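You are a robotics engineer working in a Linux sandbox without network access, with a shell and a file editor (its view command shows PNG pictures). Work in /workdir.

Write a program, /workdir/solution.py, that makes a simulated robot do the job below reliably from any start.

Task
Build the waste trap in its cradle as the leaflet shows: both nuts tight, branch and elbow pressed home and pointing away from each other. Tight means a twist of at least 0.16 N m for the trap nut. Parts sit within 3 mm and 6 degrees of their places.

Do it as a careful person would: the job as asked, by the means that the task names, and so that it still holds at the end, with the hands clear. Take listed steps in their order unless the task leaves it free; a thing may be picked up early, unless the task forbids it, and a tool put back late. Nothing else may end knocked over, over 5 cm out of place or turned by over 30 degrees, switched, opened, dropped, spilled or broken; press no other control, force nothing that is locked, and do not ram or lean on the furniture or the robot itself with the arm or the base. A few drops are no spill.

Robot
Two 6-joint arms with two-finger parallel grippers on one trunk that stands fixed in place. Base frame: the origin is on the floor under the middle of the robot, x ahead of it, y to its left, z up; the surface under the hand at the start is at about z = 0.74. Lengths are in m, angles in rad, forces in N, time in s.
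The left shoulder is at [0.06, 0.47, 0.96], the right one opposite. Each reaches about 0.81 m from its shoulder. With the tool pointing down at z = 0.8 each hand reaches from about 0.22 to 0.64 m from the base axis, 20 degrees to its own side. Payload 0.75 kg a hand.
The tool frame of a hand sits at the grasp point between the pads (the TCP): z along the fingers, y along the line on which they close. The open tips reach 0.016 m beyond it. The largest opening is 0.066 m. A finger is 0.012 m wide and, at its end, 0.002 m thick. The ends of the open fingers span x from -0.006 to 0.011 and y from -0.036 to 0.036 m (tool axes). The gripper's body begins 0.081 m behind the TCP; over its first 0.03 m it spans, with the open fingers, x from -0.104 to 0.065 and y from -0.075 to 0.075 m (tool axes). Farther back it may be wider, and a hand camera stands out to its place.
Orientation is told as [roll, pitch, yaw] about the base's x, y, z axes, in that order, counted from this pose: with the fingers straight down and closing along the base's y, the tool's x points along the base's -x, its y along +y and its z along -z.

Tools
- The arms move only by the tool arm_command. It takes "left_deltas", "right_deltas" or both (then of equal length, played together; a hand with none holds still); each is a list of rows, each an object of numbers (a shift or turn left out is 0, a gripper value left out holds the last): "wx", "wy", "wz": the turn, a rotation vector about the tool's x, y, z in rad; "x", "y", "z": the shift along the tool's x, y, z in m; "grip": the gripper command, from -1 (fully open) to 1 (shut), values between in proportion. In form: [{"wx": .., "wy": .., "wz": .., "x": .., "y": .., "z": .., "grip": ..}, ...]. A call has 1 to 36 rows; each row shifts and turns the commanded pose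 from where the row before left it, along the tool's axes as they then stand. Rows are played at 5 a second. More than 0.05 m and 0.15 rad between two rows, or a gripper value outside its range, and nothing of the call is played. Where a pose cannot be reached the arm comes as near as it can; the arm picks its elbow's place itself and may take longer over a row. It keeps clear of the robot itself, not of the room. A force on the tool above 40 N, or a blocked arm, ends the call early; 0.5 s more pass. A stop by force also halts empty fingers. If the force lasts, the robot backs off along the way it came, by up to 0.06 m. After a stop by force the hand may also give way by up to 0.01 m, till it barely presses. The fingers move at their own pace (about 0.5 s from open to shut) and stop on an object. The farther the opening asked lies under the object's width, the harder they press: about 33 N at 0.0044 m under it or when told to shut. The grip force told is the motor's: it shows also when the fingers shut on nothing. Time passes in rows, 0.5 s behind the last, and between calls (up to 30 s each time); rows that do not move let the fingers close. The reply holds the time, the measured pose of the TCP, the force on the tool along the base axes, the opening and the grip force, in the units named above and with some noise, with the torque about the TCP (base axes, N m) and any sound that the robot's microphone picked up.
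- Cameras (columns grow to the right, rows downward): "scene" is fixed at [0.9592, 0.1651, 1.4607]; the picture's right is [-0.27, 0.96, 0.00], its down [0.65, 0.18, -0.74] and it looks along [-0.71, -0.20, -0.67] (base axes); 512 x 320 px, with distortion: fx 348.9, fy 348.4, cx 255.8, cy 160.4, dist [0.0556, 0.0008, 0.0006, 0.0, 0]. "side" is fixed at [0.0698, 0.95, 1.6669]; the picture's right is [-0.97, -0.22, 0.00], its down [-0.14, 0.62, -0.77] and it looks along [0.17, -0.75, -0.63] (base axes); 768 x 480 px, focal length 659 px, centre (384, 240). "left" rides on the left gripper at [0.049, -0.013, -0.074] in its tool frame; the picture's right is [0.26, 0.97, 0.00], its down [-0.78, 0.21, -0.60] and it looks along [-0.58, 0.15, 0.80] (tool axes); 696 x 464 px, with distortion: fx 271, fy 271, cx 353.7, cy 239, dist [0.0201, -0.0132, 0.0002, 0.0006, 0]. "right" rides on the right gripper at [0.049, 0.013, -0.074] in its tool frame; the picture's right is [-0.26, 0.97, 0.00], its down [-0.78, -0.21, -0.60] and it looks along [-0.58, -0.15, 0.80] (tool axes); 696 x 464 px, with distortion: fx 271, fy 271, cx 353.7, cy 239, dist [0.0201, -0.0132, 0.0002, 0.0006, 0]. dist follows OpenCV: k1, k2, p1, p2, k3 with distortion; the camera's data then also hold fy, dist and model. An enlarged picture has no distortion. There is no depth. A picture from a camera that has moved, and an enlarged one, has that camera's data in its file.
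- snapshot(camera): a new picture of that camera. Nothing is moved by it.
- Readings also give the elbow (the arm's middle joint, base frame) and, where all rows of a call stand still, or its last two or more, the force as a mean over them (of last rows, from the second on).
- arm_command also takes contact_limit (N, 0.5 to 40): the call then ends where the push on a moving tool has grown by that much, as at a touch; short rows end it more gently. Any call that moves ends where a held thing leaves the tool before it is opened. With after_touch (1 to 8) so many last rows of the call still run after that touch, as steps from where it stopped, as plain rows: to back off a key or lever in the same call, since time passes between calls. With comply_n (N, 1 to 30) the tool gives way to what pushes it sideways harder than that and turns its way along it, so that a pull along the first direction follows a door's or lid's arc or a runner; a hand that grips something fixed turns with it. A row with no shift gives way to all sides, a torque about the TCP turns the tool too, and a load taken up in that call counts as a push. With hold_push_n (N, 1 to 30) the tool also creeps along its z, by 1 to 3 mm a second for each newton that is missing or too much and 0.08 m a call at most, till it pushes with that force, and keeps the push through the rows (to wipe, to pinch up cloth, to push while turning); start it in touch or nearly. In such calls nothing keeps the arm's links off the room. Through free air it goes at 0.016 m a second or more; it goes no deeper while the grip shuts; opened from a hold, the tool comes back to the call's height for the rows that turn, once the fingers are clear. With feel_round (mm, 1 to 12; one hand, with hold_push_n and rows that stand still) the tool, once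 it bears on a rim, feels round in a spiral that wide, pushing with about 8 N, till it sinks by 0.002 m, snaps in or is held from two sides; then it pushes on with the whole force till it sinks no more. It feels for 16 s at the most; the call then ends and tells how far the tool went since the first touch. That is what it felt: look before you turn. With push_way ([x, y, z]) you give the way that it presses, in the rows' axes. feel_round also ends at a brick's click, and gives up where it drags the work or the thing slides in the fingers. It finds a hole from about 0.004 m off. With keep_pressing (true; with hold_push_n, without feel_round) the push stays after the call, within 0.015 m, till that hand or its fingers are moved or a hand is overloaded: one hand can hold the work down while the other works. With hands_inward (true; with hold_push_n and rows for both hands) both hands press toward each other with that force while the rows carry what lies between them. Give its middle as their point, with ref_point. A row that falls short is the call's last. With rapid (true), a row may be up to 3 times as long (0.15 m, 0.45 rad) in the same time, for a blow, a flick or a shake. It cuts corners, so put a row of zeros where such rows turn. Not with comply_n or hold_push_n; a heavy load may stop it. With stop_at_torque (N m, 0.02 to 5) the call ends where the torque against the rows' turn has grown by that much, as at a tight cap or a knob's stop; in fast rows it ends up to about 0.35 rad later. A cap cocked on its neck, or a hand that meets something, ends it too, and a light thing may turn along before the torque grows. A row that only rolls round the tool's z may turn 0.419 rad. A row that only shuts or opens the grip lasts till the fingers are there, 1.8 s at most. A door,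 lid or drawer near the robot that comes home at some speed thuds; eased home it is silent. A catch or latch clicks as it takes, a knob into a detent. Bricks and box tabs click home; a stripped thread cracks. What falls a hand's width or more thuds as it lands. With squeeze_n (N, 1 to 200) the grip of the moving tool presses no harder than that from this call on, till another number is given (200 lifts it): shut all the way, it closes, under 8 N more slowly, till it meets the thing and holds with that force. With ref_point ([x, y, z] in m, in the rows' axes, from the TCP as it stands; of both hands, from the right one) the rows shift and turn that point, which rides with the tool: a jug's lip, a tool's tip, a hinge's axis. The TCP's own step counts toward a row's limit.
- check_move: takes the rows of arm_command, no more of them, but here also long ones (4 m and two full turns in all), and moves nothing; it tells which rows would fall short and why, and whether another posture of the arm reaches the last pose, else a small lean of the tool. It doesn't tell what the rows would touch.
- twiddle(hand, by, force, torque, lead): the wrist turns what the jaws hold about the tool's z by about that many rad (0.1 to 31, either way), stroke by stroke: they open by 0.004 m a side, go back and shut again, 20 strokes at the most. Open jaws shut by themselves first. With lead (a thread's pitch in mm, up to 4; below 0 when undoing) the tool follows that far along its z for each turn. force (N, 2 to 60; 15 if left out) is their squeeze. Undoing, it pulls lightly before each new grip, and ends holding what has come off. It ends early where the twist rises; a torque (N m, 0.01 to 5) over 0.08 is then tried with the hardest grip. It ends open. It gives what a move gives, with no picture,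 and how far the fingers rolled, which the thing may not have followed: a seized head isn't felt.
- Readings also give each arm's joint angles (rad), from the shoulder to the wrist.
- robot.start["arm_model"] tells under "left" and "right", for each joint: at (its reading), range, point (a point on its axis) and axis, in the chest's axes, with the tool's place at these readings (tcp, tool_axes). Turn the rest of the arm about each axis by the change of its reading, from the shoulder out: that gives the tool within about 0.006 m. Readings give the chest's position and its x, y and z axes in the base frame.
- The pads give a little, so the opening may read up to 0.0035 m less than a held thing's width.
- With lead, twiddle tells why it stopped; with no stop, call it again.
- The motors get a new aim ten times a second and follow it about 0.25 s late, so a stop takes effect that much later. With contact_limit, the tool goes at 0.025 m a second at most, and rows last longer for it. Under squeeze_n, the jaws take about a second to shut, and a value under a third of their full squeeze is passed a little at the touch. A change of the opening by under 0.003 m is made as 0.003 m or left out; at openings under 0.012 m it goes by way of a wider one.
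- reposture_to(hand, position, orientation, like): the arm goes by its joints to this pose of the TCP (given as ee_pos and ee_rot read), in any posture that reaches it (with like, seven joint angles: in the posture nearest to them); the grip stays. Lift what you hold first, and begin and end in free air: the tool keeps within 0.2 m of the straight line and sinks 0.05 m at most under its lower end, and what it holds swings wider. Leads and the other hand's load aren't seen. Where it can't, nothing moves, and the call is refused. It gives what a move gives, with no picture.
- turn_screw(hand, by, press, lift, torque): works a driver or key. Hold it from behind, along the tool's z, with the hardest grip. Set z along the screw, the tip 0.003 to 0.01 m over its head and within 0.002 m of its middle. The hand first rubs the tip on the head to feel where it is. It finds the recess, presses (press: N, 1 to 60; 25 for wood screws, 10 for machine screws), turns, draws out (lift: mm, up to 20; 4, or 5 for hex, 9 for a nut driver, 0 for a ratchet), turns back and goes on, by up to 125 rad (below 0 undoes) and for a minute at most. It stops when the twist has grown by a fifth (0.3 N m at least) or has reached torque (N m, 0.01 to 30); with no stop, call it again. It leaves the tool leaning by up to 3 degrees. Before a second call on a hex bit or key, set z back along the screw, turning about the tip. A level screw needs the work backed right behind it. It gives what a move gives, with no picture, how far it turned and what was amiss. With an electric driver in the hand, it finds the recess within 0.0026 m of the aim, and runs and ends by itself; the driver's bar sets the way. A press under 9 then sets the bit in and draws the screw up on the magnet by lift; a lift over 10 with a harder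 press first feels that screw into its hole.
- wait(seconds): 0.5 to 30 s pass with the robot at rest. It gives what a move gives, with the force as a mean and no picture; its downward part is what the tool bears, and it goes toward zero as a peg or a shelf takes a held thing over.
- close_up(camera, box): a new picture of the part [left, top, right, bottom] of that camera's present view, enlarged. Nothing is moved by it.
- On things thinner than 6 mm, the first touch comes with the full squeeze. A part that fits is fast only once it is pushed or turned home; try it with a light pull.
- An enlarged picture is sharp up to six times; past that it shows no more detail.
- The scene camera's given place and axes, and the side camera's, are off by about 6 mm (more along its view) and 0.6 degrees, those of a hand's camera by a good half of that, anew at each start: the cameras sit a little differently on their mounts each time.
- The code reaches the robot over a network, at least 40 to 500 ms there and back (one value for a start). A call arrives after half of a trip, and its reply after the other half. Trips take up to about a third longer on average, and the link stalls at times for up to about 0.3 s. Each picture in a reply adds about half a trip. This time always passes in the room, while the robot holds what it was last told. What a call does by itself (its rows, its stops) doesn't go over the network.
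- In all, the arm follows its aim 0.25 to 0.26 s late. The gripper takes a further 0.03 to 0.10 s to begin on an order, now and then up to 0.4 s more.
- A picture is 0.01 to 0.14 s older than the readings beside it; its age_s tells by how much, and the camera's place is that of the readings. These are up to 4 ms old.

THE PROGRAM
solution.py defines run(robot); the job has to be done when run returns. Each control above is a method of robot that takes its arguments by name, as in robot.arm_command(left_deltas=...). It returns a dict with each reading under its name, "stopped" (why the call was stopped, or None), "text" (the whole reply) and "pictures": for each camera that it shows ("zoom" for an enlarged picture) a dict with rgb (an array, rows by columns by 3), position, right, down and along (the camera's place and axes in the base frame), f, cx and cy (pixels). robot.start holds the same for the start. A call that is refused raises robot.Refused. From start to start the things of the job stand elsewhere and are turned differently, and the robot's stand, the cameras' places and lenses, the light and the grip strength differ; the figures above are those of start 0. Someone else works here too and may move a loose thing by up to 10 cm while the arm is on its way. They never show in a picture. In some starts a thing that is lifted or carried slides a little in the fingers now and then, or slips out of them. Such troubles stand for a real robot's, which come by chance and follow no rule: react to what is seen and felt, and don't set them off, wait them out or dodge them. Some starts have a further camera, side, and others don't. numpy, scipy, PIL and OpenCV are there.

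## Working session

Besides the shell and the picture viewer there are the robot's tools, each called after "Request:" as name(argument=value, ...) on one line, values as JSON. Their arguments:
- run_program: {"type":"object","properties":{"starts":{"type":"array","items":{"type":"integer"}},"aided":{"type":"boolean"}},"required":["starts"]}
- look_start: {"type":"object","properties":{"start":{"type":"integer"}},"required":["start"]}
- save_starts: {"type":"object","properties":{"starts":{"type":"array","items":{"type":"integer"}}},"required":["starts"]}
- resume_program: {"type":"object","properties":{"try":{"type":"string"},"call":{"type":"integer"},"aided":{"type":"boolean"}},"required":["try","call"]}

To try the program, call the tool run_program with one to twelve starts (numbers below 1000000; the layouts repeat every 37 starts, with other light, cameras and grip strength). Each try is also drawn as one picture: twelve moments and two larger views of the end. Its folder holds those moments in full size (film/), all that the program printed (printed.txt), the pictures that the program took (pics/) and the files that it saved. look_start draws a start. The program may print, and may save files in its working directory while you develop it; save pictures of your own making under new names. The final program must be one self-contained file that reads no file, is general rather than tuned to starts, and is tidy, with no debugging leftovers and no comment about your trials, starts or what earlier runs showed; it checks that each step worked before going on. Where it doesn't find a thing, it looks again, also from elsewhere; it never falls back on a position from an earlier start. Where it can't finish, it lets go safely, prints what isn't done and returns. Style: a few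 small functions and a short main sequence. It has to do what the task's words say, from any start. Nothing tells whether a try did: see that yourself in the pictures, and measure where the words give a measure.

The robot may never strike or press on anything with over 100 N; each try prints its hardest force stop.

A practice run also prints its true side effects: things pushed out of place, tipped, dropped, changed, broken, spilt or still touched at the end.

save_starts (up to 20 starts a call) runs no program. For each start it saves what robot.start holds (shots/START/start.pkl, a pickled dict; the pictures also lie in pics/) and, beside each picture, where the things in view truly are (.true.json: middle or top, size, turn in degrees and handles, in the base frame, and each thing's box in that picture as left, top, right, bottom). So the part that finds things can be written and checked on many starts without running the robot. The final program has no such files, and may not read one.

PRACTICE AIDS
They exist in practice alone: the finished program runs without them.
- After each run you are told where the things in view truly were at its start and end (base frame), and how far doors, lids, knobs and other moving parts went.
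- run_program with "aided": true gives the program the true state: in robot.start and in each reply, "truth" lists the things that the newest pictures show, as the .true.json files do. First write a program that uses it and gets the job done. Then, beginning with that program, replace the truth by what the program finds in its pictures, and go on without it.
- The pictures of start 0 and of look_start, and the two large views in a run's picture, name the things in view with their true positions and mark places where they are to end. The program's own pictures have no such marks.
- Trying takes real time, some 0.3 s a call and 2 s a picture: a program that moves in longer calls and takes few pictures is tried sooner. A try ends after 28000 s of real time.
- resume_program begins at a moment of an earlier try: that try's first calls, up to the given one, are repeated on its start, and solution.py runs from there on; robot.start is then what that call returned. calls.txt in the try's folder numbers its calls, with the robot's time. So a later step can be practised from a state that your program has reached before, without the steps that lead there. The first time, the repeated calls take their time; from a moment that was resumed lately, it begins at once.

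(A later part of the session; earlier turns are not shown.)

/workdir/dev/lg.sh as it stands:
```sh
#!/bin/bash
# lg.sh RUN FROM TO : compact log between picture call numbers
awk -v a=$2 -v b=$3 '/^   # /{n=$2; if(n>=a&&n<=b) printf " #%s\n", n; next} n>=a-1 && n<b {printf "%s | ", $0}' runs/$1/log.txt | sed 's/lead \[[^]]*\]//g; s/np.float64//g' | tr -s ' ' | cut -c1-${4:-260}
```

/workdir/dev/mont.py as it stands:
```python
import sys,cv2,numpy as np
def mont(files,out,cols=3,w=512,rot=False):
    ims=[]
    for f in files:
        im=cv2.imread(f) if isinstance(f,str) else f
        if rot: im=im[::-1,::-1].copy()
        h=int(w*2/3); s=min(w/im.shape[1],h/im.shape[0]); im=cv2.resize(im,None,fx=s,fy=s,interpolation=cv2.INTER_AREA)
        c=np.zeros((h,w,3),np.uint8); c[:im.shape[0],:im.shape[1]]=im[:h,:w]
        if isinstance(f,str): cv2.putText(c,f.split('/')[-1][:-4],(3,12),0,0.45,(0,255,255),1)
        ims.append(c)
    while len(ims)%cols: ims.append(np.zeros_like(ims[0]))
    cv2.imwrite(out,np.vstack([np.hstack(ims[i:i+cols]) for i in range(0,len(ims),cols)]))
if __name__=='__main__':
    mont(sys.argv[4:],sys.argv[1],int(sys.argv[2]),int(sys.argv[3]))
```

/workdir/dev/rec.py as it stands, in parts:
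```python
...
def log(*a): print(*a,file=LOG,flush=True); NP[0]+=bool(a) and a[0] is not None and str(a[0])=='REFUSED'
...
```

```bash
cd /workdir && sed -n 205,260p runs/044_start46/log.txt | cut -c1-220; grep -n -E "^ *(18[5-9]|19[0-9])\b" runs/044_start46/calls.txt | cut -c1-250; grep -l "left the tool" runs/*/log.txt
```

```text
plan washer left cost 3.7 pitch -0 lean 0 [22.2  1.  14.7] 1
relook washer True 0.83 [-2.52 -0.74  0.05] [345.33 250.12 774.58]
   # 180 relook
relook washer True 0.91 [ 0.58 -0.89 -0.02] [345.91 249.24 774.56]
   # 182 relook
relook washer True 0.90 [0.12 0.13 0.28] [346.03 249.36 774.84]
   # 184 relook
  miss [-0.31 -0.05 -4.09]
relook washer True 0.90 [ 0.33  0.09 -0.66] [346.36 249.46 774.19]
   # 186 relook
  miss [-0.33  0.72 -0.63]
relook washer True 0.89 [-0.19  0.28  0.31] [346.17 249.73 774.5 ]
   # 188 relook
  miss [ 0.62  0.21 -0.64]
shut t 287.6 tcp [367.54 253.59 791.3 ] lead [ -3. -24.  -2.   3.   1.   0.] F [7.6, -3.8, 0.5] M [0.09, 0.25, 0.06] gap 0.0026 33.1 
  load 0.88 gap 0.0026 [ 0.1  -0.19  1.03] [-6.11 -0.41]
   # 191 sight
FREE 3.1461824496716098
carry 0 0.0 1 lean 5 yaw 30
JUMP [-0.6  -1.19  1.71 -0.02  1.02 -2.18] [-0.6  -1.3   1.59 -0.02  1.27 -2.18] stopped (left hand): the held thing left the tool; the commanded pose is now the measured one
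TROUBLE washer the left arm is stopped on its way
clear [ 0.79  0.46 -3.59]
FOLLOW 0.77 [1.05 0.99 0.41] [-0.49  0.08 -0.03]
   # 199 follow
SEAT washer 0.00 [0. 0.] short -1.0 [0. 0.] yaw 0.0
   # 200 seat
FOLLOW 0.71 [-0.41 -0.66  1.46] [-0.74 -0.14  0.06]
   # 203 follow
SEAT washer 0.01 [2.93 2.22] short 79.6 [2.52 2.05] yaw -0.0
   # 204 seat
FOLLOW 0.78 [ 2.67  1.82 -1.04] [-0.05  0.25  0.27]
   # 207 follow
SEAT washer 0.00 [0. 0.] short -1.0 [0. 0.] yaw 0.0
   # 208 seat
   # 211 wide
identify False [0.36 0.25 0.78] [('washer', np.float64(0.81)), ('washer', np.float64(0.5)), ('washer', np.float64(0.5))]
   # 212 ident
plan washer left cost 4.0 pitch 7 lean 8 [-18.85 -11.75  14.89] 1
plan washer left cost 3.7 pitch 15 lean 3 [ 0.   22.2  15.09] 1
relook washer True 0.92 [ 1.29 -1.21  1.27] [367.   246.92 770.78]
   # 216 relook
   # 217 wide
plan washer left cost 3.6 pitch 15 lean 2 [ 0.   22.2  15.09] 1
plan washer left cost 3.6 pitch 15 lean 2 [ 0.   22.2  15.09] 1
relook washer True 0.90 [-0.94 -0.28  0.24] [366.06 246.64 771.02]
   # 220 relook
relook washer True 0.94 [-0.7   0.04  0.03] [365.36 246.69 771.05]
   # 222 relook
relook washer True 0.92 [-0.12 -0.07 -0.05] [365.24 246.61 771.  ]
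   # 224 relook
  miss [ 1.12  0.32 -3.72]
relook washer True 0.93 [ 0.58 -0.31  0.14] [365.82 246.3  771.14]
   # 226 relook
  miss [ 0.11 -0.1  -0.76]
relook washer True 0.91 [-0.38  0.36 -0.28] [365.43 246.66 770.86]
   # 228 relook
185:185 283.8 s arm_command
186:186 284.1 s close_up
187:187 285.7 s arm_command
188:188 286.0 s close_up
189:189 287.6 s arm_command
190:190 289.2 s arm_command
191:191 289.4 s close_up
192:192 291.6 s reposture_to
193:193 293.8 s arm_command
194:194 296.0 s arm_command
195:195 299.2 s arm_command
196:196 301.8 s reposture_to
197:197 304.0 s arm_command
198:198 306.1 s reposture_to
199:199 306.3 s close_up
runs/030_start1/log.txt
runs/044_start46/log.txt
runs/044_start47/log.txt
```

```bash
cd /workdir && python dev/mont.py /tmp/m.png 2 640 runs/044_start47/v787_relook.jpg runs/044_start47/v790_relook.jpg runs/044_start47/v794_relook.jpg runs/044_start47/v797_sight.jpg; ls runs/044_start47 | grep -v "^v[0-9]"; ls runs/044_start47/film; cat runs/044_start47/printed.txt | head -30
```

```text
calls.txt
film
film.png
log.txt
pics
printed.txt
solution.py
state140.pkl
state178.pkl
state35.pkl
state471.pkl
state632.pkl
state783.pkl
state87.pkl
views.pkl
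00_0s.png
01_50s.png
02_121s.png
03_193s.png
04_305s.png
05_502s.png
06_709s.png
07_922s.png
08_1138s.png
09_1414s.png
10_1738s.png
11_2030s.png
trouble washer it is pinched too deep to go over the pipe
trouble washer it does not find its seat
trouble branch the left arm is stopped on its way
trouble branch it is nowhere to be seen
trouble branch it is nowhere to be seen
trouble branch it is nowhere to be seen
trouble branch it is nowhere to be seen
Not done: branch (it is nowhere to be seen), elbow
```

View /tmp/m.png

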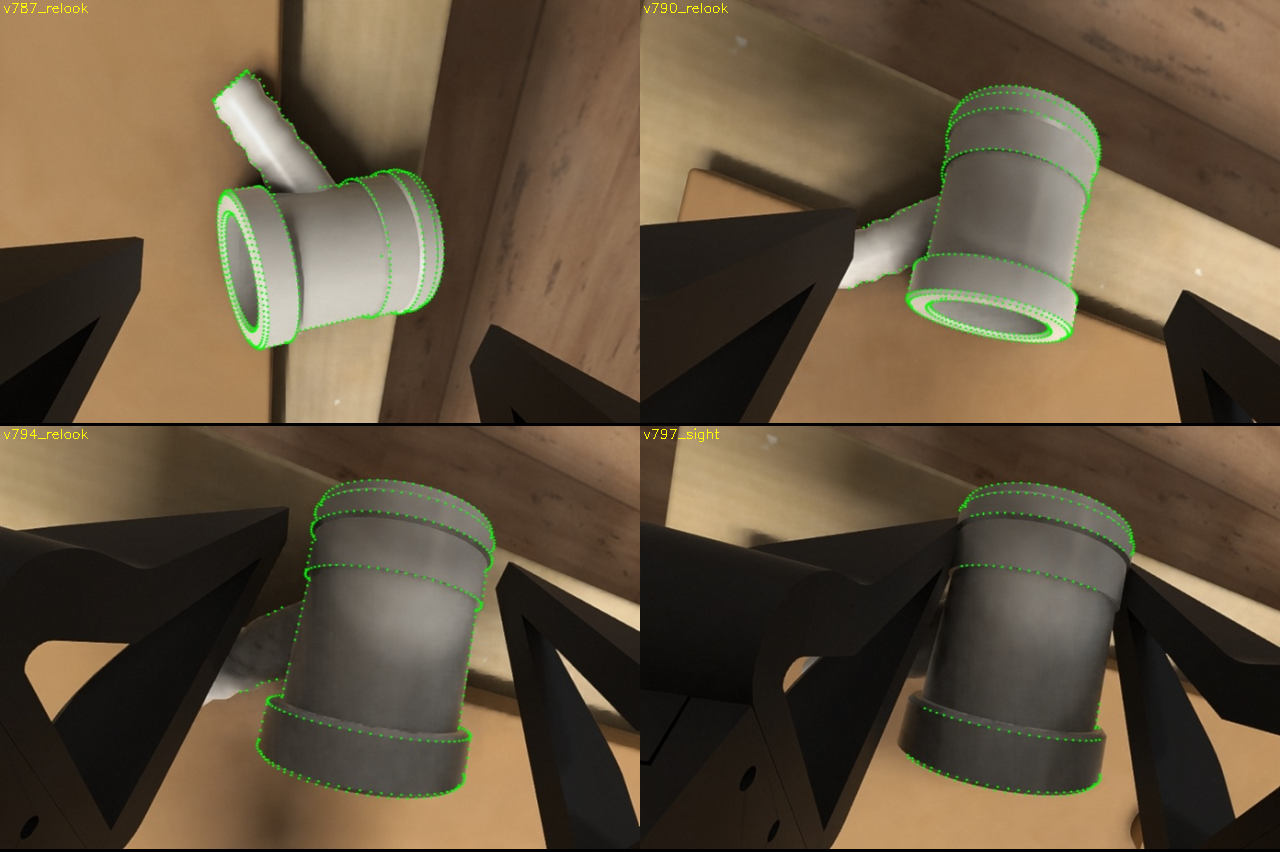

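```bash
cd /workdir && cat > dev/nutlog.py <<'E'
import sys,re
for run in sys.argv[1:]:
    L=open(f'runs/{run}/log.txt').read().split('\n'); cur=[];pcs=[]
    for l in L:
        if l.startswith('swing nut'): cur=[l[6:40]];pcs=[]
        m=re.match(r'\s+piece (\w+) (\S+) (\S+)',l)
        if m: pcs.append(('' if m[1]=='True' else '!')+m[2])
        m=re.match(r'stroke (\S+) h (\S+) firm (\d+)',l)
        if m: cur.append(f"{m[1]} h{m[2]} f{m[3]} [{' '.join(pcs)}]"); pcs=[]
        if l.startswith('== state') and 'nut' in l: print(run[4:],cur[0],'n',len(cur)-1,'|',cur[1],'...',' | '.join(cur[-4:]))
E
python dev/nutlog.py $(cd runs; ls -d 044_*)
```

```text
start39 nut right -125 of -240 pitch 22 -0 n 10 | 19/20 h-1.9 f0 [0.2 0.18 0.15] ... 19/20 h-8.0 f0 [0.21 0.19 0.14] | 19/20 h-8.6 f0 [0.24 0.21 0.13] | 13/20 h-9.1 f1 [0.24 0.53] | 2/7 h-10.4 f2 [!-0.3]
start39 nut right -182 of -240 pitch 22 -2 n 7 | 27/28 h-2.0 f0 [0.23 0.17 0.03 0.08] ... 27/28 h-6.2 f0 [0.26 0.15 -0.03 0.06] | 27/28 h-7.9 f0 [0.23 0.14 -0.01 0.03] | 26/28 h-9.8 f1 [0.25 0.12 0.01 !-0.21] | 1/7 h-10.9 f2 [!-0.48]
start40 nut left -58 of -240 pitch 45 0.0  n 20 | 9/10 h-2.1 f0 [0.15 0.28] ... 9/10 h-9.1 f0 [0.13 0.29] | 9/10 h-10.6 f0 [0.12 0.26] | 9/10 h-11.3 f1 [0.27 0.71] | 1/7 h-10.9 f2 [!-0.43]
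start40 nut right -106 of -240 pitch 37 -1 n 12 | 16/17 h-2.2 f0 [0.25 -0.01 0.2] ... 16/17 h-9.4 f0 [0.2 -0.01 0.27] | 16/17 h-9.6 f0 [0.24 0.02 0.25] | 6/17 h-10.2 f1 [!-0.38] | 2/7 h-10.3 f2 [!-0.32]
start42 nut left -192 of -240 pitch 22 -1. n 7 | 28/29 h-0.3 f0 [0.08 0.15 0.29 0.2] ... 28/29 h-5.8 f0 [0.03 0.11 0.25 0.18] | 28/29 h-6.8 f0 [0.04 0.12 0.29 0.17] | 18/29 h-8.2 f1 [0.02 0.2 !-0.56] | 1/7 h-9.4 f2 [!-0.38]
start42 nut right -67 of -240 pitch 30 -0. n 17 | 10/11 h-1.5 f0 [0.05 0.13] ... 10/11 h-9.4 f0 [0.08 0.16] | 10/11 h-8.0 f0 [0.1 0.11] | 10/11 h-9.9 f1 [0.12 0.39] | 2/7 h-9.9 f2 [!-0.42]
start43 nut left -86 of -240 pitch 37 -0.6 n 14 | 13/14 h-0.3 f1 [-0.02 0.21] ... 13/14 h-7.9 f0 [0.01 0.2] | 13/14 h-7.8 f0 [0.03 0.22] | 13/14 h-8.7 f1 [0.02 !-0.14] | 5/7 h-9.9 f2 [!-0.07]
start43 nut right -154 of -240 pitch 22 -1 n 8 | 23/24 h0.3 f0 [0.22 0.08 0.04 0.15] ... 23/24 h-4.9 f0 [0.16 0.11 0.02 0.13] | 23/24 h-6.3 f0 [0.26 0.18 0.04 0.14] | 23/24 h-7.6 f1 [0.18 0.1 0.06 0.42] | 1/7 h-9.6 f2 [!-0.46]
start45 nut left -144 of -240 pitch 15 -0. n 9 | 21/22 h-0.5 f0 [0.04 0.1 0.14] ... 21/22 h-6.4 f0 [0.05 0.14 0.11] | 21/22 h-7.7 f0 [0.06 0.13 0.15] | 11/22 h-8.4 f1 [0.02 !-0.1] | 2/7 h-9.1 f2 [!-0.24]
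start45 nut right -106 of -240 pitch 30 -0 n 12 | 16/17 h-0.9 f0 [0.15 0.04 0.1] ... 16/17 h-8.4 f0 [0.14 0.06 0.13] | 16/17 h-9.5 f0 [0.15 0.05 0.19] | 4/17 h-9.9 f1 [!-0.28] | 5/7 h-10.3 f2 [!-0.38]
start46 nut left -182 of -240 pitch 22 -1. n 7 | 27/28 h2.8 f0 [0.04 0.14 0.19 0.17] ... 27/28 h-2.6 f0 [0.0 0.17 0.21 0.18] | 27/28 h-3.7 f0 [0.02 0.13 0.19 0.16] | 26/28 h-4.1 f1 [0.04 0.11 0.24 !-0.38] | 2/7 h-6.9 f2 [!-0.07]
start46 nut right -96 of -240 pitch 37 -0. n 13 | 14/15 h1.9 f0 [0.12 0.25] ... 14/15 h-6.0 f0 [0.11 0.22] | 14/15 h-6.9 f0 [0.11 0.24] | 7/15 h-7.7 f1 [!0.25] | 0/7 h-8.6 f2 [!-0.46]
start47 nut left -134 of -240 pitch 30 -1. n 9 | 20/21 h-0.7 f0 [0.16 0.18 0.25] ... 20/21 h-7.4 f0 [0.12 0.08 0.24] | 20/21 h-7.7 f0 [0.07 0.16 0.24] | 20/21 h-9.4 f1 [0.13 0.14 0.49] | 2/7 h-10.9 f2 [!-0.24]
start47 nut right -106 of -240 pitch 37 -0 n 12 | 16/17 h-1.8 f0 [0.16 0.07 0.25] ... 16/17 h-8.4 f0 [0.18 0.13 0.3] | 16/17 h-9.7 f0 [0.18 0.17 0.21] | 6/17 h-10.3 f1 [!-0.24] | 2/7 h-10.0 f2 [!-0.39]
start48 nut left -221 of -240 pitch 30 -1. n 6 | 33/34 h0.7 f0 [0.14 0.01 0.29 0.24 0.19] ... 33/34 h-3.8 f0 [0.11 0.19 0.18 0.25 0.15] | 33/34 h-5.4 f0 [0.1 0.14 0.29 0.26 0.18] | 27/34 h-7.3 f1 [0.15 0.16 0.32 0.41] | 2/7 h-8.4 f2 [!-0.31]
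start48 nut right -115 of -240 pitch 30 -0 n 11 | 17/18 h0.7 f0 [0.04 0.13 0.24] ... 17/18 h-5.4 f0 [0.15 0.11 0.25] | 17/18 h-6.8 f0 [0.14 0.11 0.21] | 9/18 h-7.8 f1 [0.31 !-0.18] | 2/7 h-8.4 f2 [!-0.2]
start49 nut left -221 of -240 pitch 22 -1. n 6 | 33/34 h-1.0 f0 [0.11 0.17 0.19 0.2 0.15] ... 33/34 h-5.5 f0 [0.06 0.12 0.16 0.2 0.15] | 33/34 h-5.6 f0 [0.06 0.11 0.26 0.2 0.15] | 33/34 h-7.7 f1 [0.04 0.11 0.25 0.34 !-0.12] | 1/7 h-10.1 f2 [!-0.39]
start49 nut right -77 of -240 pitch 37 -0. n 15 | 12/13 h-1.7 f0 [0.01 0.23] ... 12/13 h-10.1 f0 [0.07 0.19] | 12/13 h-10.5 f0 [0.04 0.18] | 12/13 h-10.0 f1 [0.08 0.47] | 3/7 h-11.3 f2 [!-0.24]
start57 nut left -182 of -240 pitch 22 -0. n 7 | 27/28 h-0.3 f0 [0.08 0.15 0.27 0.17] ... 27/28 h-4.5 f0 [0.1 0.12 0.23 0.23] | 27/28 h-6.7 f0 [0.08 0.07 0.21 0.25] | 26/28 h-7.7 f1 [0.09 0.09 0.18 !-0.35] | 1/7 h-9.7 f2 [!-0.37]
start57 nut right -134 of -240 pitch 22 -1 n 9 | 20/21 h0.1 f0 [0.21 -0.04 0.16] ... 20/21 h-6.0 f0 [0.24 0.03 0.14] | 20/21 h-6.9 f0 [0.13 0.01 0.17] | 20/21 h-7.9 f1 [0.17 -0.01 !0.13] | 2/7 h-8.7 f2 [!-0.33]
start60 nut left -19 of -240 pitch 45 1.4  n 57 | 3/4 h-0.5 f0 [0.01] ... 3/4 h-9.4 f0 [0.07] | 3/4 h-10.5 f0 [0.19] | 3/4 h-9.6 f1 [0.34] | 1/4 h-10.8 f2 [!-0.4]
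start60 nut right -77 of -240 pitch 15 -1. n 15 | 12/13 h0.1 f0 [0.08 0.14] ... 12/13 h-7.3 f0 [0.08 -0.01] | 12/13 h-7.6 f0 [0.06 0.13] | 12/13 h-7.9 f1 [0.08 0.35] | 3/7 h-8.8 f2 [!-0.08]
start67 nut left -221 of -240 pitch 22 -1. n 6 | 33/34 h-0.8 f0 [0.11 0.07 0.27 0.12 0.13] ... 33/34 h-4.5 f0 [0.05 0.11 0.15 0.22 0.1] | 33/34 h-5.7 f0 [0.05 0.06 0.15 0.2 0.13] | 27/34 h-8.0 f1 [0.09 0.08 0.26 0.35] | 4/7 h-9.5 f2 [!-0.16]
start67 nut right -134 of -240 pitch 30 -0 n 9 | 20/21 h-0.9 f0 [0.17 0.14 0.25] ... 20/21 h-5.8 f0 [0.12 0.15 0.21] | 20/21 h-7.6 f0 [0.14 0.14 0.25] | 20/21 h-7.8 f1 [0.14 0.18 0.45] | 4/7 h-9.6 f2 [!-0.26]
```

```bash
cd /workdir && for s in 39 40 42 43 45 46 47 48 49 57 60 67; do echo -n "$s: "; grep -E "^== state" runs/044_start$s/log.txt | awk '{printf "%s:%s ", $4,$3}'; echo -n " | snaps "; grep -c snap runs/044_start$s/log.txt | tr '\n' ' '; echo -n "| route "; grep -c ^ROUTE runs/044_start$s/log.txt | tr '\n' ' '; echo -n "| relay "; grep -c ^RELAY runs/044_start$s/log.txt | tr '\n' ' ';  echo -n "| poke "; grep -c ^poke runs/044_start$s/log.txt | tr '\n' ' '; echo -n "| refused "; grep -c ^REFUSED runs/044_start$s/log.txt| tr '\n' ' '; echo -n "| stop "; grep ^STOP runs/044_start$s/log.txt | grep -vc torque; done; grep -h "^STOP" runs/044_*/log.txt | grep -v torque | cut -c1-330; grep "^ROUTE" runs/044_*/log.txt | cut -c10-200 | head -40
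```

```text
39: calibrated:58 long:129 short:194 washer:241 washer:288 nut:403 nut:516 branch:582 elbow:678  | snaps 2 | route 2 | relay 0 | poke 1 | refused 3 | stop 0
40: calibrated:34 long:116 short:153 washer:201 washer:270 nut:562 nut:715 branch:801 elbow:890  | snaps 2 | route 3 | relay 2 | poke 1 | refused 1 | stop 0
42: calibrated:35 long:213 short:261 washer:297 washer:340 nut:437 nut:612 branch:677 elbow:827  | snaps 2 | route 2 | relay 0 | poke 1 | refused 1 | stop 0
43: calibrated:46 long:145 short:204 washer:248 washer:313 nut:467 nut:607 branch:685 elbow:788  | snaps 2 | route 2 | relay 0 | poke 2 | refused 1 | stop 0
45: calibrated:33 long:89 short:122 washer:180 washer:219 nut:372 nut:515 branch:581 elbow:636  | snaps 2 | route 1 | relay 0 | poke 2 | refused 1 | stop 0
46: calibrated:37 long:103 short:138 washer:254 washer:318 nut:453 nut:604 branch:674 elbow:732  | snaps 2 | route 1 | relay 0 | poke 1 | refused 2 | stop 0
47: calibrated:35 long:87 short:140 washer:178 washer:471 nut:632 nut:783  | snaps 0 | route 0 | relay 2 | poke 0 | refused 2 | stop 0
48: calibrated:35 long:77 short:178 washer:215 washer:262 nut:351 nut:489 branch:557 elbow:628  | snaps 2 | route 2 | relay 0 | poke 1 | refused 1 | stop 0
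49: calibrated:40 long:91 short:137 washer:209 washer:271 nut:368 nut:523 branch:590 elbow:681  | snaps 2 | route 1 | relay 0 | poke 3 | refused 2 | stop 0
57: calibrated:37 long:152 short:186 washer:224 washer:258 nut:352 nut:460 branch:528 elbow:639  | snaps 2 | route 3 | relay 0 | poke 1 | refused 1 | stop 0
60: calibrated:33 long:75 short:128 washer:189 washer:225 nut:709 nut:927 branch:1036 elbow:1175  | snaps 2 | route 4 | relay 2 | poke 2 | refused 1 | stop 0
67: calibrated:33 long:110 short:142 washer:194 washer:261 nut:398 nut:519 branch:585 elbow:639  | snaps 2 | route 4 | relay 0 | poke 2 | refused 1 | stop 0
start39/log.txt:ROUTE [-21.87 -12.   -11.19 -10.99 -12.31 -13.46 -12.96] room [13.98 13.98 23.61] 0 43
start39/log.txt:ROUTE [-70.93 -37.24 -39.12 -38.61 -25.61 -29.25 -20.88] room [-10.59 -10.59  24.58] 0 172
start40/log.txt:ROUTE [-75.99 -37.24 -30.12 -31.39 -31.84 -32.17 -33.  ] room [-2.   -7.93 24.  ] 5 48
start40/log.txt:ROUTE [-75.45 -37.24 -30.36 -26.03 -27.92 -26.17 -27.9 ] room [ 3.4  -5.01 24.  ] 2 49
start40/log.txt:ROUTE [-39.12 -39.12 -39.12  -9.18  -1.07  -3.08  -5.  ] room [37.4  23.87 48.73] 5 113
start42/log.txt:ROUTE [-33.63 -23.59 -15.15  -7.13  -8.85  -9.01  -9.38] room [ 7.4   7.4  23.61] 0 52
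start42/log.txt:ROUTE [-34.02 -18.51  -1.34  -1.49  -7.34 -14.73 -24.35] room [27.95 17.08 23.61] 135 181
start43/log.txt:ROUTE [-37.24 -22.42 -13.7   -7.46 -11.49 -15.71 -20.11] room [17.95  5.62  5.62] 75 76
start43/log.txt:ROUTE [-37.   -37.   -46.   -37.   -12.95 -12.94 -12.87] room [34.19 15.01 51.41] 6 119
start45/log.txt:ROUTE [-33.   -33.   -37.   -33.95  -4.83  -5.92  -9.12] room [ 42.6   27.53 274.74] 5 95
start46/log.txt:ROUTE [-40.4  -23.27 -18.11 -20.09 -21.83 -20.23 -20.02] room [12.16  6.3   6.3 ] 37 38
start48/log.txt:ROUTE [-37.24 -21.72  -1.72  -4.87 -11.1  -17.11 -26.29] room [32.82 21.49 23.61] 60 76
start48/log.txt:ROUTE [-75.93 -64.74 -38.32 -39.12 -39.   -20.52  -8.4 ] room [16.73 16.73 24.47] 0 128
start49/log.txt:ROUTE [-38.28 -26.79 -19.63 -18.3  -18.91 -19.39 -19.26] room [ 6.34  6.34 23.59] 0 34
start57/log.txt:ROUTE [-35.21 -16.06  -0.94  -1.01  -5.92 -14.32 -26.68] room [22.46 17.06 23.61] 99 123
start57/log.txt:ROUTE [-37.24 -24.14 -17.82 -10.56 -14.92 -15.94 -13.57] room [15.66  5.64  5.64] 48 49
start57/log.txt:ROUTE [-52.15 -47.69 -42.   -32.17 -36.74 -36.41 -36.41] room [  6.71   2.83 264.78] 47 93
start60/log.txt:ROUTE [-37.   -28.79 -18.22  -9.48  -6.94  -7.53  -7.15] room [13.12 13.12 23.61] 0 54
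start60/log.txt:ROUTE [-37.   -37.   -47.81 -36.41 -14.71 -13.74 -14.33] room [33.57 15.5  55.65] 5 89
start60/log.txt:ROUTE [ -8.79  -8.79 -15.03 -13.75 -11.76 -11.66 -11.37] room [ -1.41  -4.   274.  ] 11 39
start60/log.txt:ROUTE [-36.   -37.   -47.04 -36.68 -12.42 -11.72 -12.  ] room [34.18 17.03 58.24] 5 88
start67/log.txt:ROUTE [-42.48 -31.29 -17.08 -17.09 -14.96 -10.83  -9.39] room [11.17 11.17 23.61] 0 99
start67/log.txt:ROUTE [-41.73 -37.   -30.98 -18.58  -5.51  -6.62  -7.58] room [20.19 19.27 23.61] 1 85
start67/log.txt:ROUTE [-37.24 -24.81 -20.84  -1.08  -5.48  -8.28 -10.49] room [21.54  5.7   5.7 ] 89 90
start67/log.txt:ROUTE [-32.55 -32.55 -37.   -30.88  -4.11  -7.    -9.77] room [40.98 27.61 53.63] 7 113
```

```bash
cd /workdir && grep -h -o -i -E "[^']*(crack|thud)[^']*" runs/044_*/log.txt | sort | uniq -c | head; dev/lg.sh 044_start47 178 475 200 | grep -v -E "^relook washer True [0-9.]+ \[[^]]*\] \[[^]]*\] \| +#" | cut -c1-210 | head -150
```

```text
SEAT washer 0.88 [ 1.22 -2.12] short -1.3 [-0.44 -0.22] yaw 29.3 | #178
== state 178 washer | plan washer right cost 4.6 pitch 30 lean 30 [-3.3 22.1 14.94] 1 | relook washer True 0.84 [-1.44 -0.09 2.31] [ 387.06 -102.45 771.85] | #182
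 #183
identify False [ 0.38 -0.22 0.78] [('elbow', (0.12)), ('branch', (0.11)), ('elbow', (0.1)), ('branch', (0.09))] | identify True [ 0.38 -0.22 0.78] [('nut', (0.44)), ('nut', (0.44)), ('nut', (0.43)), (
plan washer left cost 4.6 pitch 30 lean 30 [ 8.91 -20.49 14.94] 1 | plan washer left cost 4.6 pitch 30 lean 30 [ 8.91 -20.49 14.94] 1 | relook washer True 0.94 [ 1.32 -0.18 -0.4 ] [ 388.37 -102.63 771
 miss [ 2.1 1.84 -1.99] | relook washer True 0.93 [0.65 0.42 0.08] [ 388.49 -102. 771.67] | #195
 miss [-0.13 -0.37 -2.08] | relook washer True 0.93 [-1.08 -0.45 -0.2 ] [ 387.41 -102.45 771.48] | #197
 miss [-0.17 -0.21 -1.57] | relook washer True 0.93 [ 0.5 -0.37 0.47] [ 387.91 -102.82 771.95] | #199
 miss [0.65 0.48 0.62] | shut t 273.5 tcp [ 364.7 -105.64 786.78] F [9.0, -15.0, 0.5] M [0.4, 0.08, -0.05] gap 0.0021 33.2 | load 0.94 gap 0.0021 [ 2.86 -0.32 -0.44] [-0.91 0.01] | #202
FREE 1.7751452808851265 | TROUBLE washer it is pinched too deep to go over the pipe | carry 0 1.3225268326325583 1 lean 31 yaw 0 | load 0.86 gap 0.0016 [ 3.35 -0.47 4.03] [-0.38 5.04] | #207
put down t 285.5 tcp [346.39 -14.94 780.57] F [-10.0, 28.3, 4.8] M [-0.33, -0.04, -0.16] gap 0.0016 32.8 | -0.6368409369642558 | clear [-0.3 -1.21 -0.45] | clear [ 0.54 -0.56 -2.07] | FOLLOW 0.82 [ 0.
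SEAT washer 0.00 [0. 0.] short -1.0 [0. 0.] yaw 0.0 | #218
FOLLOW 0.81 [-0.52 -1.09 -0.25] [-0.1 0.01 0.1 ] | #221
SEAT washer 0.00 [0. 0.] short -1.0 [0. 0.] yaw 0.0 | #222
FOLLOW 0.83 [ 0.79 0.48 -0.15] [0.29 0.05 0.23] | #227
SEAT washer 0.00 [0. 0.] short -1.0 [0. 0.] yaw 0.0 | #228
 #233
plan washer left cost 5.5 pitch -0 lean 0 [-18.73 11.97 14.7 ] 1 | plan washer left cost 5.5 pitch -0 lean 0 [-18.73 11.97 14.7 ] 1 | plan washer left cost 5.5 pitch -0 lean 0 [-18.73 11.97 14.7 ] 1 |
 miss [ 0.94 -1.67 -3.02] | relook washer True 0.90 [-1.04 -0.28 -0.22] [336.17 5.53 762.33] | #242
 miss [-1.6 2.89 -1.73] | relook washer True 0.89 [ 0.41 -0.07 -0.13] [336.58 5.46 762.19] | #244
 miss [-0.11 1.26 -0.02] | shut t 355.3 tcp [318.28 18.85 778.38] F [-0.1, -0.9, 0.6] M [-0.32, -0.22, -0.12] gap 0.0031 33.0 | load 0.92 gap 0.0031 [ 1.3 1.01 -0.55] [-0.2 -0.25] | #247
FREE 2.9034226954895366 | carry 0 1.0520753969767191 1 lean 1 yaw -0 | load 0.92 gap 0.0029 [-0.03 -0.01 0.03] [-0.54 0.63] | #251
put down t 363.1 tcp [342.69 99.36 778.28] F [-10.8, 14.5, 7.7] M [-0.06, -0.05, 0.0] gap 0.0029 33.1 | 1.254981893822671 | clear [ 1.09 -0.15 2.63] | plan washer right cost 4.8 pitch 30 lean 30 [ 17.
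 #258
plan washer right cost 7.5 pitch -22 lean 23 [20.66 -8.66 14.36] 1 | plan washer right cost 7.5 pitch -22 lean 23 [20.66 -8.66 14.36] 1 | relook washer True 0.80 [-0.49 1.81 0.14] [360.26 87.68 761.76
 miss [ 0.47 1.92 -2.63] | relook washer True 0.88 [0.23 0.42 0.74] [360.11 88.08 762.93] | #269
 miss [0.41 0.93 1.33] | relook washer True 0.88 [ 0.09 -0.12 -0.21] [360.19 87.96 762.73] | #271
 miss [0.71 1.67 1.52] | relook washer True 0.87 [ 0.2 -0.02 0.02] [360.4 87.94 762.74] | #273
 miss [0.94 1.07 0.85] | relook washer True 0.88 [-0.06 -0.18 -0.34] [360.34 87.76 762.4 ] | #275
 miss [-0.04 -0.4 -1.29] | relook washer True 0.88 [-1.02 0.68 0.22] [359.32 88.44 762.62] | #277
 miss [-0.43 -0.52 -0.08] | shut t 392.3 tcp [379.52 75.63 776.72] F [-4.7, -10.2, -0.2] M [0.35, -0.16, -0.08] gap 0.0023 32.7 | load 0.90 gap 0.0021 [-1.24 0.4 0.26] [-1.35 2.9 ] | #280
FREE 2.858890881404721 | carry 0 0.0 1 lean 26 yaw -60 | REFUSED it found no way there; nothing moved [ 1. -0.66 0.48 0.13 1.34 2.82] [ 0.88 -0.64 0.43 -0.27 1.38 -2.45] | FOLLOW 0.81 [ 0.39 0.02 -0.3
 load 0.90 gap 0.0021 [-0.59 -0.07 0.99] [0.46 2.36] | base 0.74 [0.53 1.04 0.71] [0.25 0.7 ] | #286
lower [-1.41 -1.33 21.77] [-4. -3. -4. 3. -3. -1.] tip 0.0 | load 0.92 gap 0.0021 [-0.07 0.03 0.09] [0.18 0.01] | base 0.87 [ 0.83 -0.19 1.91] [-0.65 1.29] | #288
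lower [-1.5 0.72 1.05] [ -3. -50. -5. 3. -1. -0.] tip 0.0 | load 0.91 gap 0.0021 [ 0.02 0.07 -0.21] [0.54 0.23] | base 0.94 [0.18 0.68 0.1 ] [0.31 0.58] | #290
lower [-1.47 -1.08 2.63] [ -5. -26. -15. 2. 2. -3.] tip 0.0 | load 0.92 gap 0.0021 [-0.05 -0.05 0.17] [ 0.15 -0.38] | base 0.74 [ 0.71 -0.56 3.03] [-1.54 2.9 ] | #292
lower [0.95 0.37 0.26] [ -0. -26. -6. -7. 1. 7.] tip 0.1 | load 0.91 gap 0.0021 [-0.02 -0.04 0.04] [-0.08 -0.03] | base 0.79 [1.13 0.45 0.11] [0.03 0.97] | #294
lower [ 1.84 -2.59 1.53] [ 3. -26. -5. -3. 0. -4.] tip 0.0 | load 0.91 gap 0.0021 [-0.02 -0.02 0.03] [-0.03 -0.33] | base 0.74 [ 0.56 -0.94 2.78] [-0.89 2.65] | #296
lower [0.43 2.21 0.65] [ 1. -26. -7. -0. 0. -3.] tip 0.0 | load 0.92 gap 0.0021 [ 0.04 0.15 -0.21] [-0.2 -0.04] | base 0.81 [1.33 0.11 0.38] [0.21 0.65] | #298
lower [-0.86 -0.8 3.1 ] [ 1. -26. -17. 1. 12. -9.] tip 0.0 | load 0.91 gap 0.0021 [-0.05 -0.12 0.12] [0.15 0.5 ] | base 0.81 [0.9 0.17 0.17] [0.26 0.62] | #300
lower [-1.48 -0.1 2.86] [ -1. -26. -5. -2. -7. -1.] tip 0.0 | load 0.92 gap 0.0021 [-0.02 -0.03 0.05] [ 0.09 -0.28] | base 0.79 [ 0.75 -0.84 2.66] [-0.43 2.94] | #302
lower [0.08 2.71 1.26] [ -2. -26. -3. -1. -5. -1.] tip 0.0 | load 0.92 gap 0.0021 [-0. 0.03 -0.04] [0.32 0.13] | base 0.79 [0.31 0.25 1.59] [-0.61 1.51] | #304
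lower [-0.26 0.35 1.67] [ -3. -26. -16. -3. 14. -2.] tip 0.0 | load 0.92 gap 0.0021 [-0.01 0.01 0.02] [-0.05 -0.12] | base 0.78 [ 0.56 -0.01 1.48] [-1.77 1.42] | #306
lower [0.93 0.41 2.27] [ -2. -26. 4. -5. -8. 8.] tip 0.2 | load 0.91 gap 0.0021 [-0.14 -0.08 0.26] [ 0.18 -1.84] | base 0.95 [ 0.4 0.94 -1.52] [0.57 0.63] | #308
lower [-0.16 -1.35 -1.66] [ -1. -26. -3. -7. -2. 7.] tip 2.0 | load 0.91 gap 0.0021 [ 0.09 -0.02 -0.38] [-0.01 0.33] | base 0.76 [ 3.87 -0.81 -0.42] [-3.46 -3.66] | #310
lower [-2.99 -1.37 -1.45] [ 1. -26. -19. 1. 5. -1.] tip 1.3 | load 0.92 gap 0.0021 [ 0.09 0.12 -0.17] [-1.03 0.26] | base 0.79 [ 1.18 -0.33 0.99] [-0.41 1.06] | #312
lower [ 1.36 -0.6 1.97] [ -2. -24. -20. 3. -2. -8.] tip 0.0 | load 0.91 gap 0.0021 [-0.04 -0.02 0.14] [-0.26 -0.44] | base 0.77 [ 1.16 -1.05 2.27] [-1.88 1.08] | #314
lower [0.84 1.99 5.35] [ -2. -24. -7. -1. -4. -2.] tip 0.0 | load 0.91 gap 0.0021 [-0. 0.02 -0.02] [-0.05 0.11] | base 0.74 [ 0.69 -0.45 2.12] [-0.82 1.86] | #316
lower [ 0.65 -0.26 4.19] [ -3. -24. -3. 0. -1. -1.] tip 0.0 | load 0.92 gap 0.0021 [-0.06 -0.02 0.08] [ 0.25 -0.34] | base 0.70 [3.66 2.1 4.93] [2.15 2.16] | #318
lower [-2.81 -2.64 -2.24] [ -2. -24. 6. -2. -11. 8.] tip 0.5 | load 0.91 gap 0.0021 [-0.02 -0.04 0.1 ] [-0.61 -1.15] | base 0.74 [ 0.54 -1.21 5.23] [-0.88 3.67] | #320
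lower [0.89 0.86 2.26] [ -0. -24. -12. -5. -0. 2.] tip 0.0 | load 0.91 gap 0.0021 [-0.02 0.01 0.01] [-0.47 -0.61] | base 0.79 [ 0.63 -1.42 4.47] [-1.59 3.45] | #322
lower [3.82 2.37 3.47] [ 1. -24. -10. -3. -1. -2.] tip 0.0 | load 0.91 gap 0.0021 [ 0.07 0.04 -0.26] [0.06 0.87] | base 0.78 [ 1.06 -1.11 3.43] [-0.69 4.42] | #324
lower [ 0.93 -1.23 3.39] [ 3. -24. -12. -2. 6. -6.] tip 0.0 | load 0.91 gap 0.0021 [-0.08 -0.04 0.19] [0.31 0.17] | base 0.84 [ 1.03 -0.5 1.1 ] [-0.11 1.05] | #326
lower [-0.34 0.37 5.12] [ 1. -24. -8. 3. 3. 1.] tip 0.0 | load 0.92 gap 0.0021 [ 0.02 -0. -0.05] [0.16 0.11] | base 0.76 [ 1.07 -1.01 3.29] [-1.18 2.42] | #328
lower [-0.46 1.73 -0.72] [ 1. -24. 4. -7. -7. 5.] tip 0.3 | load 0.91 gap 0.0021 [-0.05 0.02 0.05] [0.41 0.05] | base 0.93 [ 0.86 -0.31 -0.03] [0.35 0.54] | #330
lower [-1.78 -0.72 0.79] [ -2. -24. -24. 1. 13. -2.] tip 0.0 | load 0.91 gap 0.0021 [ 0.04 0.02 -0.14] [0.36 0.1 ] | base 0.75 [ 0.2 -1.09 3.43] [-1.69 2.93] | #332
lower [0.06 1.62 0.4 ] [ -2. -24. -20. -5. -0. 5.] tip 0.5 | load 0.91 gap 0.0021 [-0.03 -0.02 0.08] [0.19 0.13] | base 0.75 [ 0.23 -0.6 3.24] [-1.3 2.53] | #334
lower [1.56 0.65 5.58] [ -2. -24. -12. -3. 3. -3.] tip 0.0 | load 0.91 gap 0.0021 [-0.03 -0.02 0.07] [0.2 0.2] | base 0.78 [ 0.58 -1.23 2.55] [-1.51 2.26] | #336
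lower [1.52 0.25 4.67] [ 2. -24. -5. -2. 3. -0.] tip 0.0 | load 0.91 gap 0.0021 [-0. 0.03 -0.06] [0.25 0.53] | base 0.74 [0.51 0.08 1.5 ] [-1.74 2.65] | #338
lower [-0.11 -1.51 2.56] [ 3. -24. -8. -3. 5. 7.] tip 0.0 | load 0.92 gap 0.0021 [-0.03 0.01 0.06] [0.39 0.19] | base 0.82 [0.6 0.34 0.3 ] [0.11 0.81] | #340
lower [-1.08 -0.88 3.73] [ 2. -24. -6. -2. -6. 8.] tip 0.0 | load 0.92 gap 0.0021 [ 0.01 -0.05 -0.02] [0. 0.12] | base 0.75 [ 0.24 -1.65 4.63] [-1.15 4.11] | #342
lower [ 0.72 2.49 -0.63] [ 2. -24. -3. -4. -6. 7.] tip 0.4 | load 0.92 gap 0.0021 [-0.02 0.04 -0.02] [0.7 0.44] | base 0.87 [ 0.85 -0.11 0.05] [0.25 0.62] | #344
lower [-2.88 -1.13 2.55] [ 1. -24. -22. -3. 12. 1.] tip 0.0 | load 0.92 gap 0.0021 [-0. -0.02 0.03] [0.21 0.36] | base 0.74 [ 0.18 -1.38 3.15] [-0.92 3.49] | #346
lower [0.2 1.12 0.82] [ -1. -24. -3. -2. -6. 4.] tip 0.0 | load 0.92 gap 0.0021 [-0.01 -0. -0.02] [0.35 0.63] | base 0.81 [ 0.68 0.28 -0.79] [0.37 0.67] | #348
lower [-0.89 -1.6 4.22] [ -1. -24. -16. 3. 9. -1.] tip 0.0 | load 0.92 gap 0.0021 [-0.03 -0.04 0.1 ] [0.48 0.07] | base 0.80 [ 0.19 -1.11 2.06] [-0.81 2.48] | #350
lower [-0.68 1.85 1.66] [ -2. -24. 0. -6. -10. 6.] tip 0.0 | load 0.92 gap 0.0021 [-0.01 0.04 -0.05] [0.62 0.22] | base 0.81 [ 0.27 -0.03 -0.35] [0.33 0.67] | #352
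lower [-0.99 -0.83 3.61] [ -2. -24. -13. -8. 4. 4.] tip 0.0 | load 0.92 gap 0.0021 [ 0. -0.03 -0.01] [-0.13 0.43] | base 0.82 [0.82 0.5 0.17] [0.5 2.98] | #354
lower [ 1.16 -1.64 1.55] [ 2. -24. -12. -2. 7. 2.] tip 0.0 | load 0.92 gap 0.0021 [-0.01 0.03 0. ] [0.29 0.11] | base 0.84 [ 0.83 -0.23 0.98] [0.12 0.72] | #356
lower [-0.9 -0.49 2.03] [ 2. -22. -12. -2. -1. 1.] tip 0.0 | load 0.92 gap 0.0021 [-0.03 -0.06 0.07] [ 0.13 -0.02] | base 0.76 [ 0.16 -2.02 4.19] [-1.07 4.54] | #358
lower [ 0.89 2.67 -1.59] [ 2. -24. 7. -7. -15. 6.] tip 0.2 | load 0.93 gap 0.0021 [ 0.34 -0.22 -1.5 ] [ 1.37 -3.08] | base 0.98 [ 0.58 -0.42 -0.57] [ 0. -0.31] | #360
lower [-1.17 -1.77 -1.14] [ -0. -24. -6. 3. 15. -8.] tip 3.8 | load 0.93 gap 0.0021 [-0.07 0.18 0.06] [-1. 0.66] | base 0.89 [0.64 1.37 1.09] [0.14 0.66] | #362
lower [-0.74 -4.28 0.34] [ 3. -22. -12. -7. 8. 1.] tip 1.7 | load 0.92 gap 0.0021 [-0.09 -0.06 0.39] [-0.54 -1.09] | base 0.91 [-0.37 -0.84 5.48] [-3.78 3.61] | #364
lower [-1.76 -0.42 1.78] [ -2. -22. -11. -2. -6. 4.] tip 0.0 | TROUBLE washer it does not find its seat | carry 0 0.9557961623607214 1 lean 29 yaw 15 | REFUSED it found no way there; nothing moved [ 0
put down t 480.6 tcp [361.18 -1.12 777.82] F [-7.0, -8.8, 6.7] M [-0.14, 0.38, 0.11] gap 0.0018 33.2 | 2.209125334354467 | clear [-0.1 0.1 0.95] | clear [1.44 0.77 3.78] | FOLLOW 0.80 [ 0.18 0.16 -1.0
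SEAT washer 0.00 [0. 0.] short -1.0 [0. 0.] yaw 0.0 | #381
FOLLOW 0.79 [-0.53 -1.06 -0.65] [-0.16 0.05 0.16] | #384
SEAT washer 0.00 [0. 0.] short -1.0 [0. 0.] yaw 0.0 | #385
FOLLOW 0.84 [ 0.74 0.93 -0.62] [0.41 0.11 0.38] | #390
SEAT washer 0.00 [0. 0.] short -1.0 [0. 0.] yaw 0.0 | #391
 #397
plan washer left cost 6.0 pitch -0 lean 0 [ 6.71 21.18 14.7 ] 1 | plan washer left cost 6.0 pitch -0 lean 0 [ 6.71 21.18 14.7 ] 1 | plan washer left cost 6.0 pitch -0 lean 0 [ 6.71 21.18 14.7 ] 1 | pl
 miss [ 0.75 -0.55 -2.35] | relook washer True 0.90 [ 0.45 0.81 -0.06] [339.7 7.12 762.45] | #406
 miss [ 1.23 1.6 -1.1 ] | relook washer True 0.89 [-0.3 -0.17 -0.17] [339.41 6.94 762.28] | #408
 miss [ 0.58 0.71 -0.48] | shut t 551.0 tcp [343. 28.42 778.96] F [3.9, -7.0, -0.5] M [-0.01, 0.06, 0.07] gap 0.0029 32.8 | load 0.89 gap 0.0029 [ 0.6 -0.03 -0.51] [-0.79 -0.23] | #411
FREE 3.521497667777297 | carry 0 0.9110021053699402 1 lean 1 yaw 45 | load 0.90 gap 0.0029 [ 0.01 -0. -0.06] [-0.14 -0.07] | #415
put down t 558.9 tcp [351.45 107.27 778.5 ] F [1.5, -3.2, 7.3] M [0.31, 0.2, 0.02] gap 0.0029 32.9 | 0.9878981444950696 | clear [0.82 0.85 1.84] | plan washer right cost 5.2 pitch 30 lean 30 [ 8.91 -2
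 #424
plan washer right cost 6.2 pitch 30 lean 30 [ 3.3 22.1 14.94] 1 | plan washer right cost 6.2 pitch 30 lean 30 [ 3.3 22.1 14.94] 1 | relook washer True 0.93 [ 0.83 -0.33 0.12] [360.64 86.83 762.23] | #
 miss [ 2.49 0.06 -3.37] | relook washer True 0.93 [ 0.27 -0.13 -0.35] [360.08 86.95 761.52] | #434
 miss [-0.83 -1.71 -2.32] | relook washer True 0.93 [-0.26 0.35 0.32] [359.82 87.3 761.85] | #436
 miss [-0.06 0.11 0.77] | relook washer True 0.93 [0.12 0.54 1.27] [359.94 87.83 763.12] | #438
 miss [0.04 0.24 0.76] | relook washer True 0.93 [-0.19 -0.12 -0.27] [359.75 87.71 762.85] | #440
 miss [2.03 1.4 1.55] | relook washer True 0.92 [-0.28 -0.08 -0.35] [359.47 87.63 762.5 ] | #442
 miss [ 0.67 0.49 -0.35] | shut t 588.5 tcp [346.25 104.94 780.39] F [0.1, -0.5, -1.3] M [-0.32, 0.09, -0.15] gap 0.0023 32.9 | load 0.95 gap 0.0023 [ 0.69 -0.75 -0.4 ] [-0.36 -0.55] | #445
FREE 3.23014182001494 | carry 0 0.0 1 lean 30 yaw 60 | FOLLOW 0.81 [-0. -0.42 -0.28] [-0.14 0.36 0.22] | #449
 load 0.93 gap 0.0023 [ 0.1 -0.05 0.11] [-0.09 0.14] | base 0.87 [ 0.36 -0.36 0.69] [ 0.16 -0.15] | #450
lower [ 0.05 -0.13 24.47] [ 2. -3. -3. 4. -5. -2.] tip 0.0 | load 0.93 gap 0.0023 [ 0.1 0.09 -0.12] [0.09 0.09] | base 0.84 [ 0.49 -0.44 -1.02] [ 0.13 -0.14] | #452
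lower [-0.1 0.47 8.2 ] [ 2. -7. 3. -1. -9. 1.] tip 0.0 | load 0.94 gap 0.0023 [-0.1 -0.08 -0.38] [-0.65 0.49] | base 0.83 [ 0.77 -0.31 -0.84] [1.01 0.27] | #454
lower [-0.85 -0.07 -1.63] [ 1. -29. 4. -1. -10. 1.] tip 0.8 | load 0.95 gap 0.0023 [-0.48 -0.21 -0.79] [-2.6 1.53] | base 0.90 [ 0.67 -0.17 -0.87] [ 0.24 -0.11] | #456
lower [-0.24 0.49 -2.62] [ -4. -29. 3. 10. -7. -3.] tip 3.3 | load 0.95 gap 0.0026 [-0.02 0.02 -0.12] [0.39 0.16] | base 0.88 [-0.4 0.07 -0.99] [0.71 0.06] | #458
lower [-0.34 -1.06 0.22] [ -1. -28. -14. -1. 1. 1.] tip 3.7 | load 0.95 gap 0.0026 [ 0.04 -0.03 0.15] [0.12 0.15] | base 0.82 [ 0.3 -0.26 -0.68] [1.14 0.22] | #460
lower [ 0.45 -0.43 3.5 ] [ 1. -28. -9. 2. -4. 1.] tip 0.0 | load 0.95 gap 0.0023 [ 0.05 0.05 -0.03] [ 0.11 -0.14] | base 0.85 [ 0.73 -0.88 -0.84] [1.1 0.13] | #462
lower [-0.04 -0.24 -2.27] [ 2. -28. -6. 4. -4. 0.] tip 0.2 | load 0.94 gap 0.0023 [0.23 0.01 0.42] [ 0.64 -0.85] | base 0.88 [-0.12 0.15 -1.06] [0.21 0.2 ] | #464
lower [ 0.24 0.02 -3.6 ] [ 2. -28. -2. -5. -5. 1.] tip 1.1 | down t 604.7 tcp [481.37 16.65 923.63] F [13.4, 14.8, 4.4] M [-0.34, 0.26, 0.05] gap 0.0023 32.9 | clear [-0.95 -1.46 -2.04] | FOLLOW 0.81 
SEAT washer 0.91 [-0.31 -0.79] short -2.2 [-0.64 0.01] yaw 60.0 | #471
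== state 471 washer | 
```

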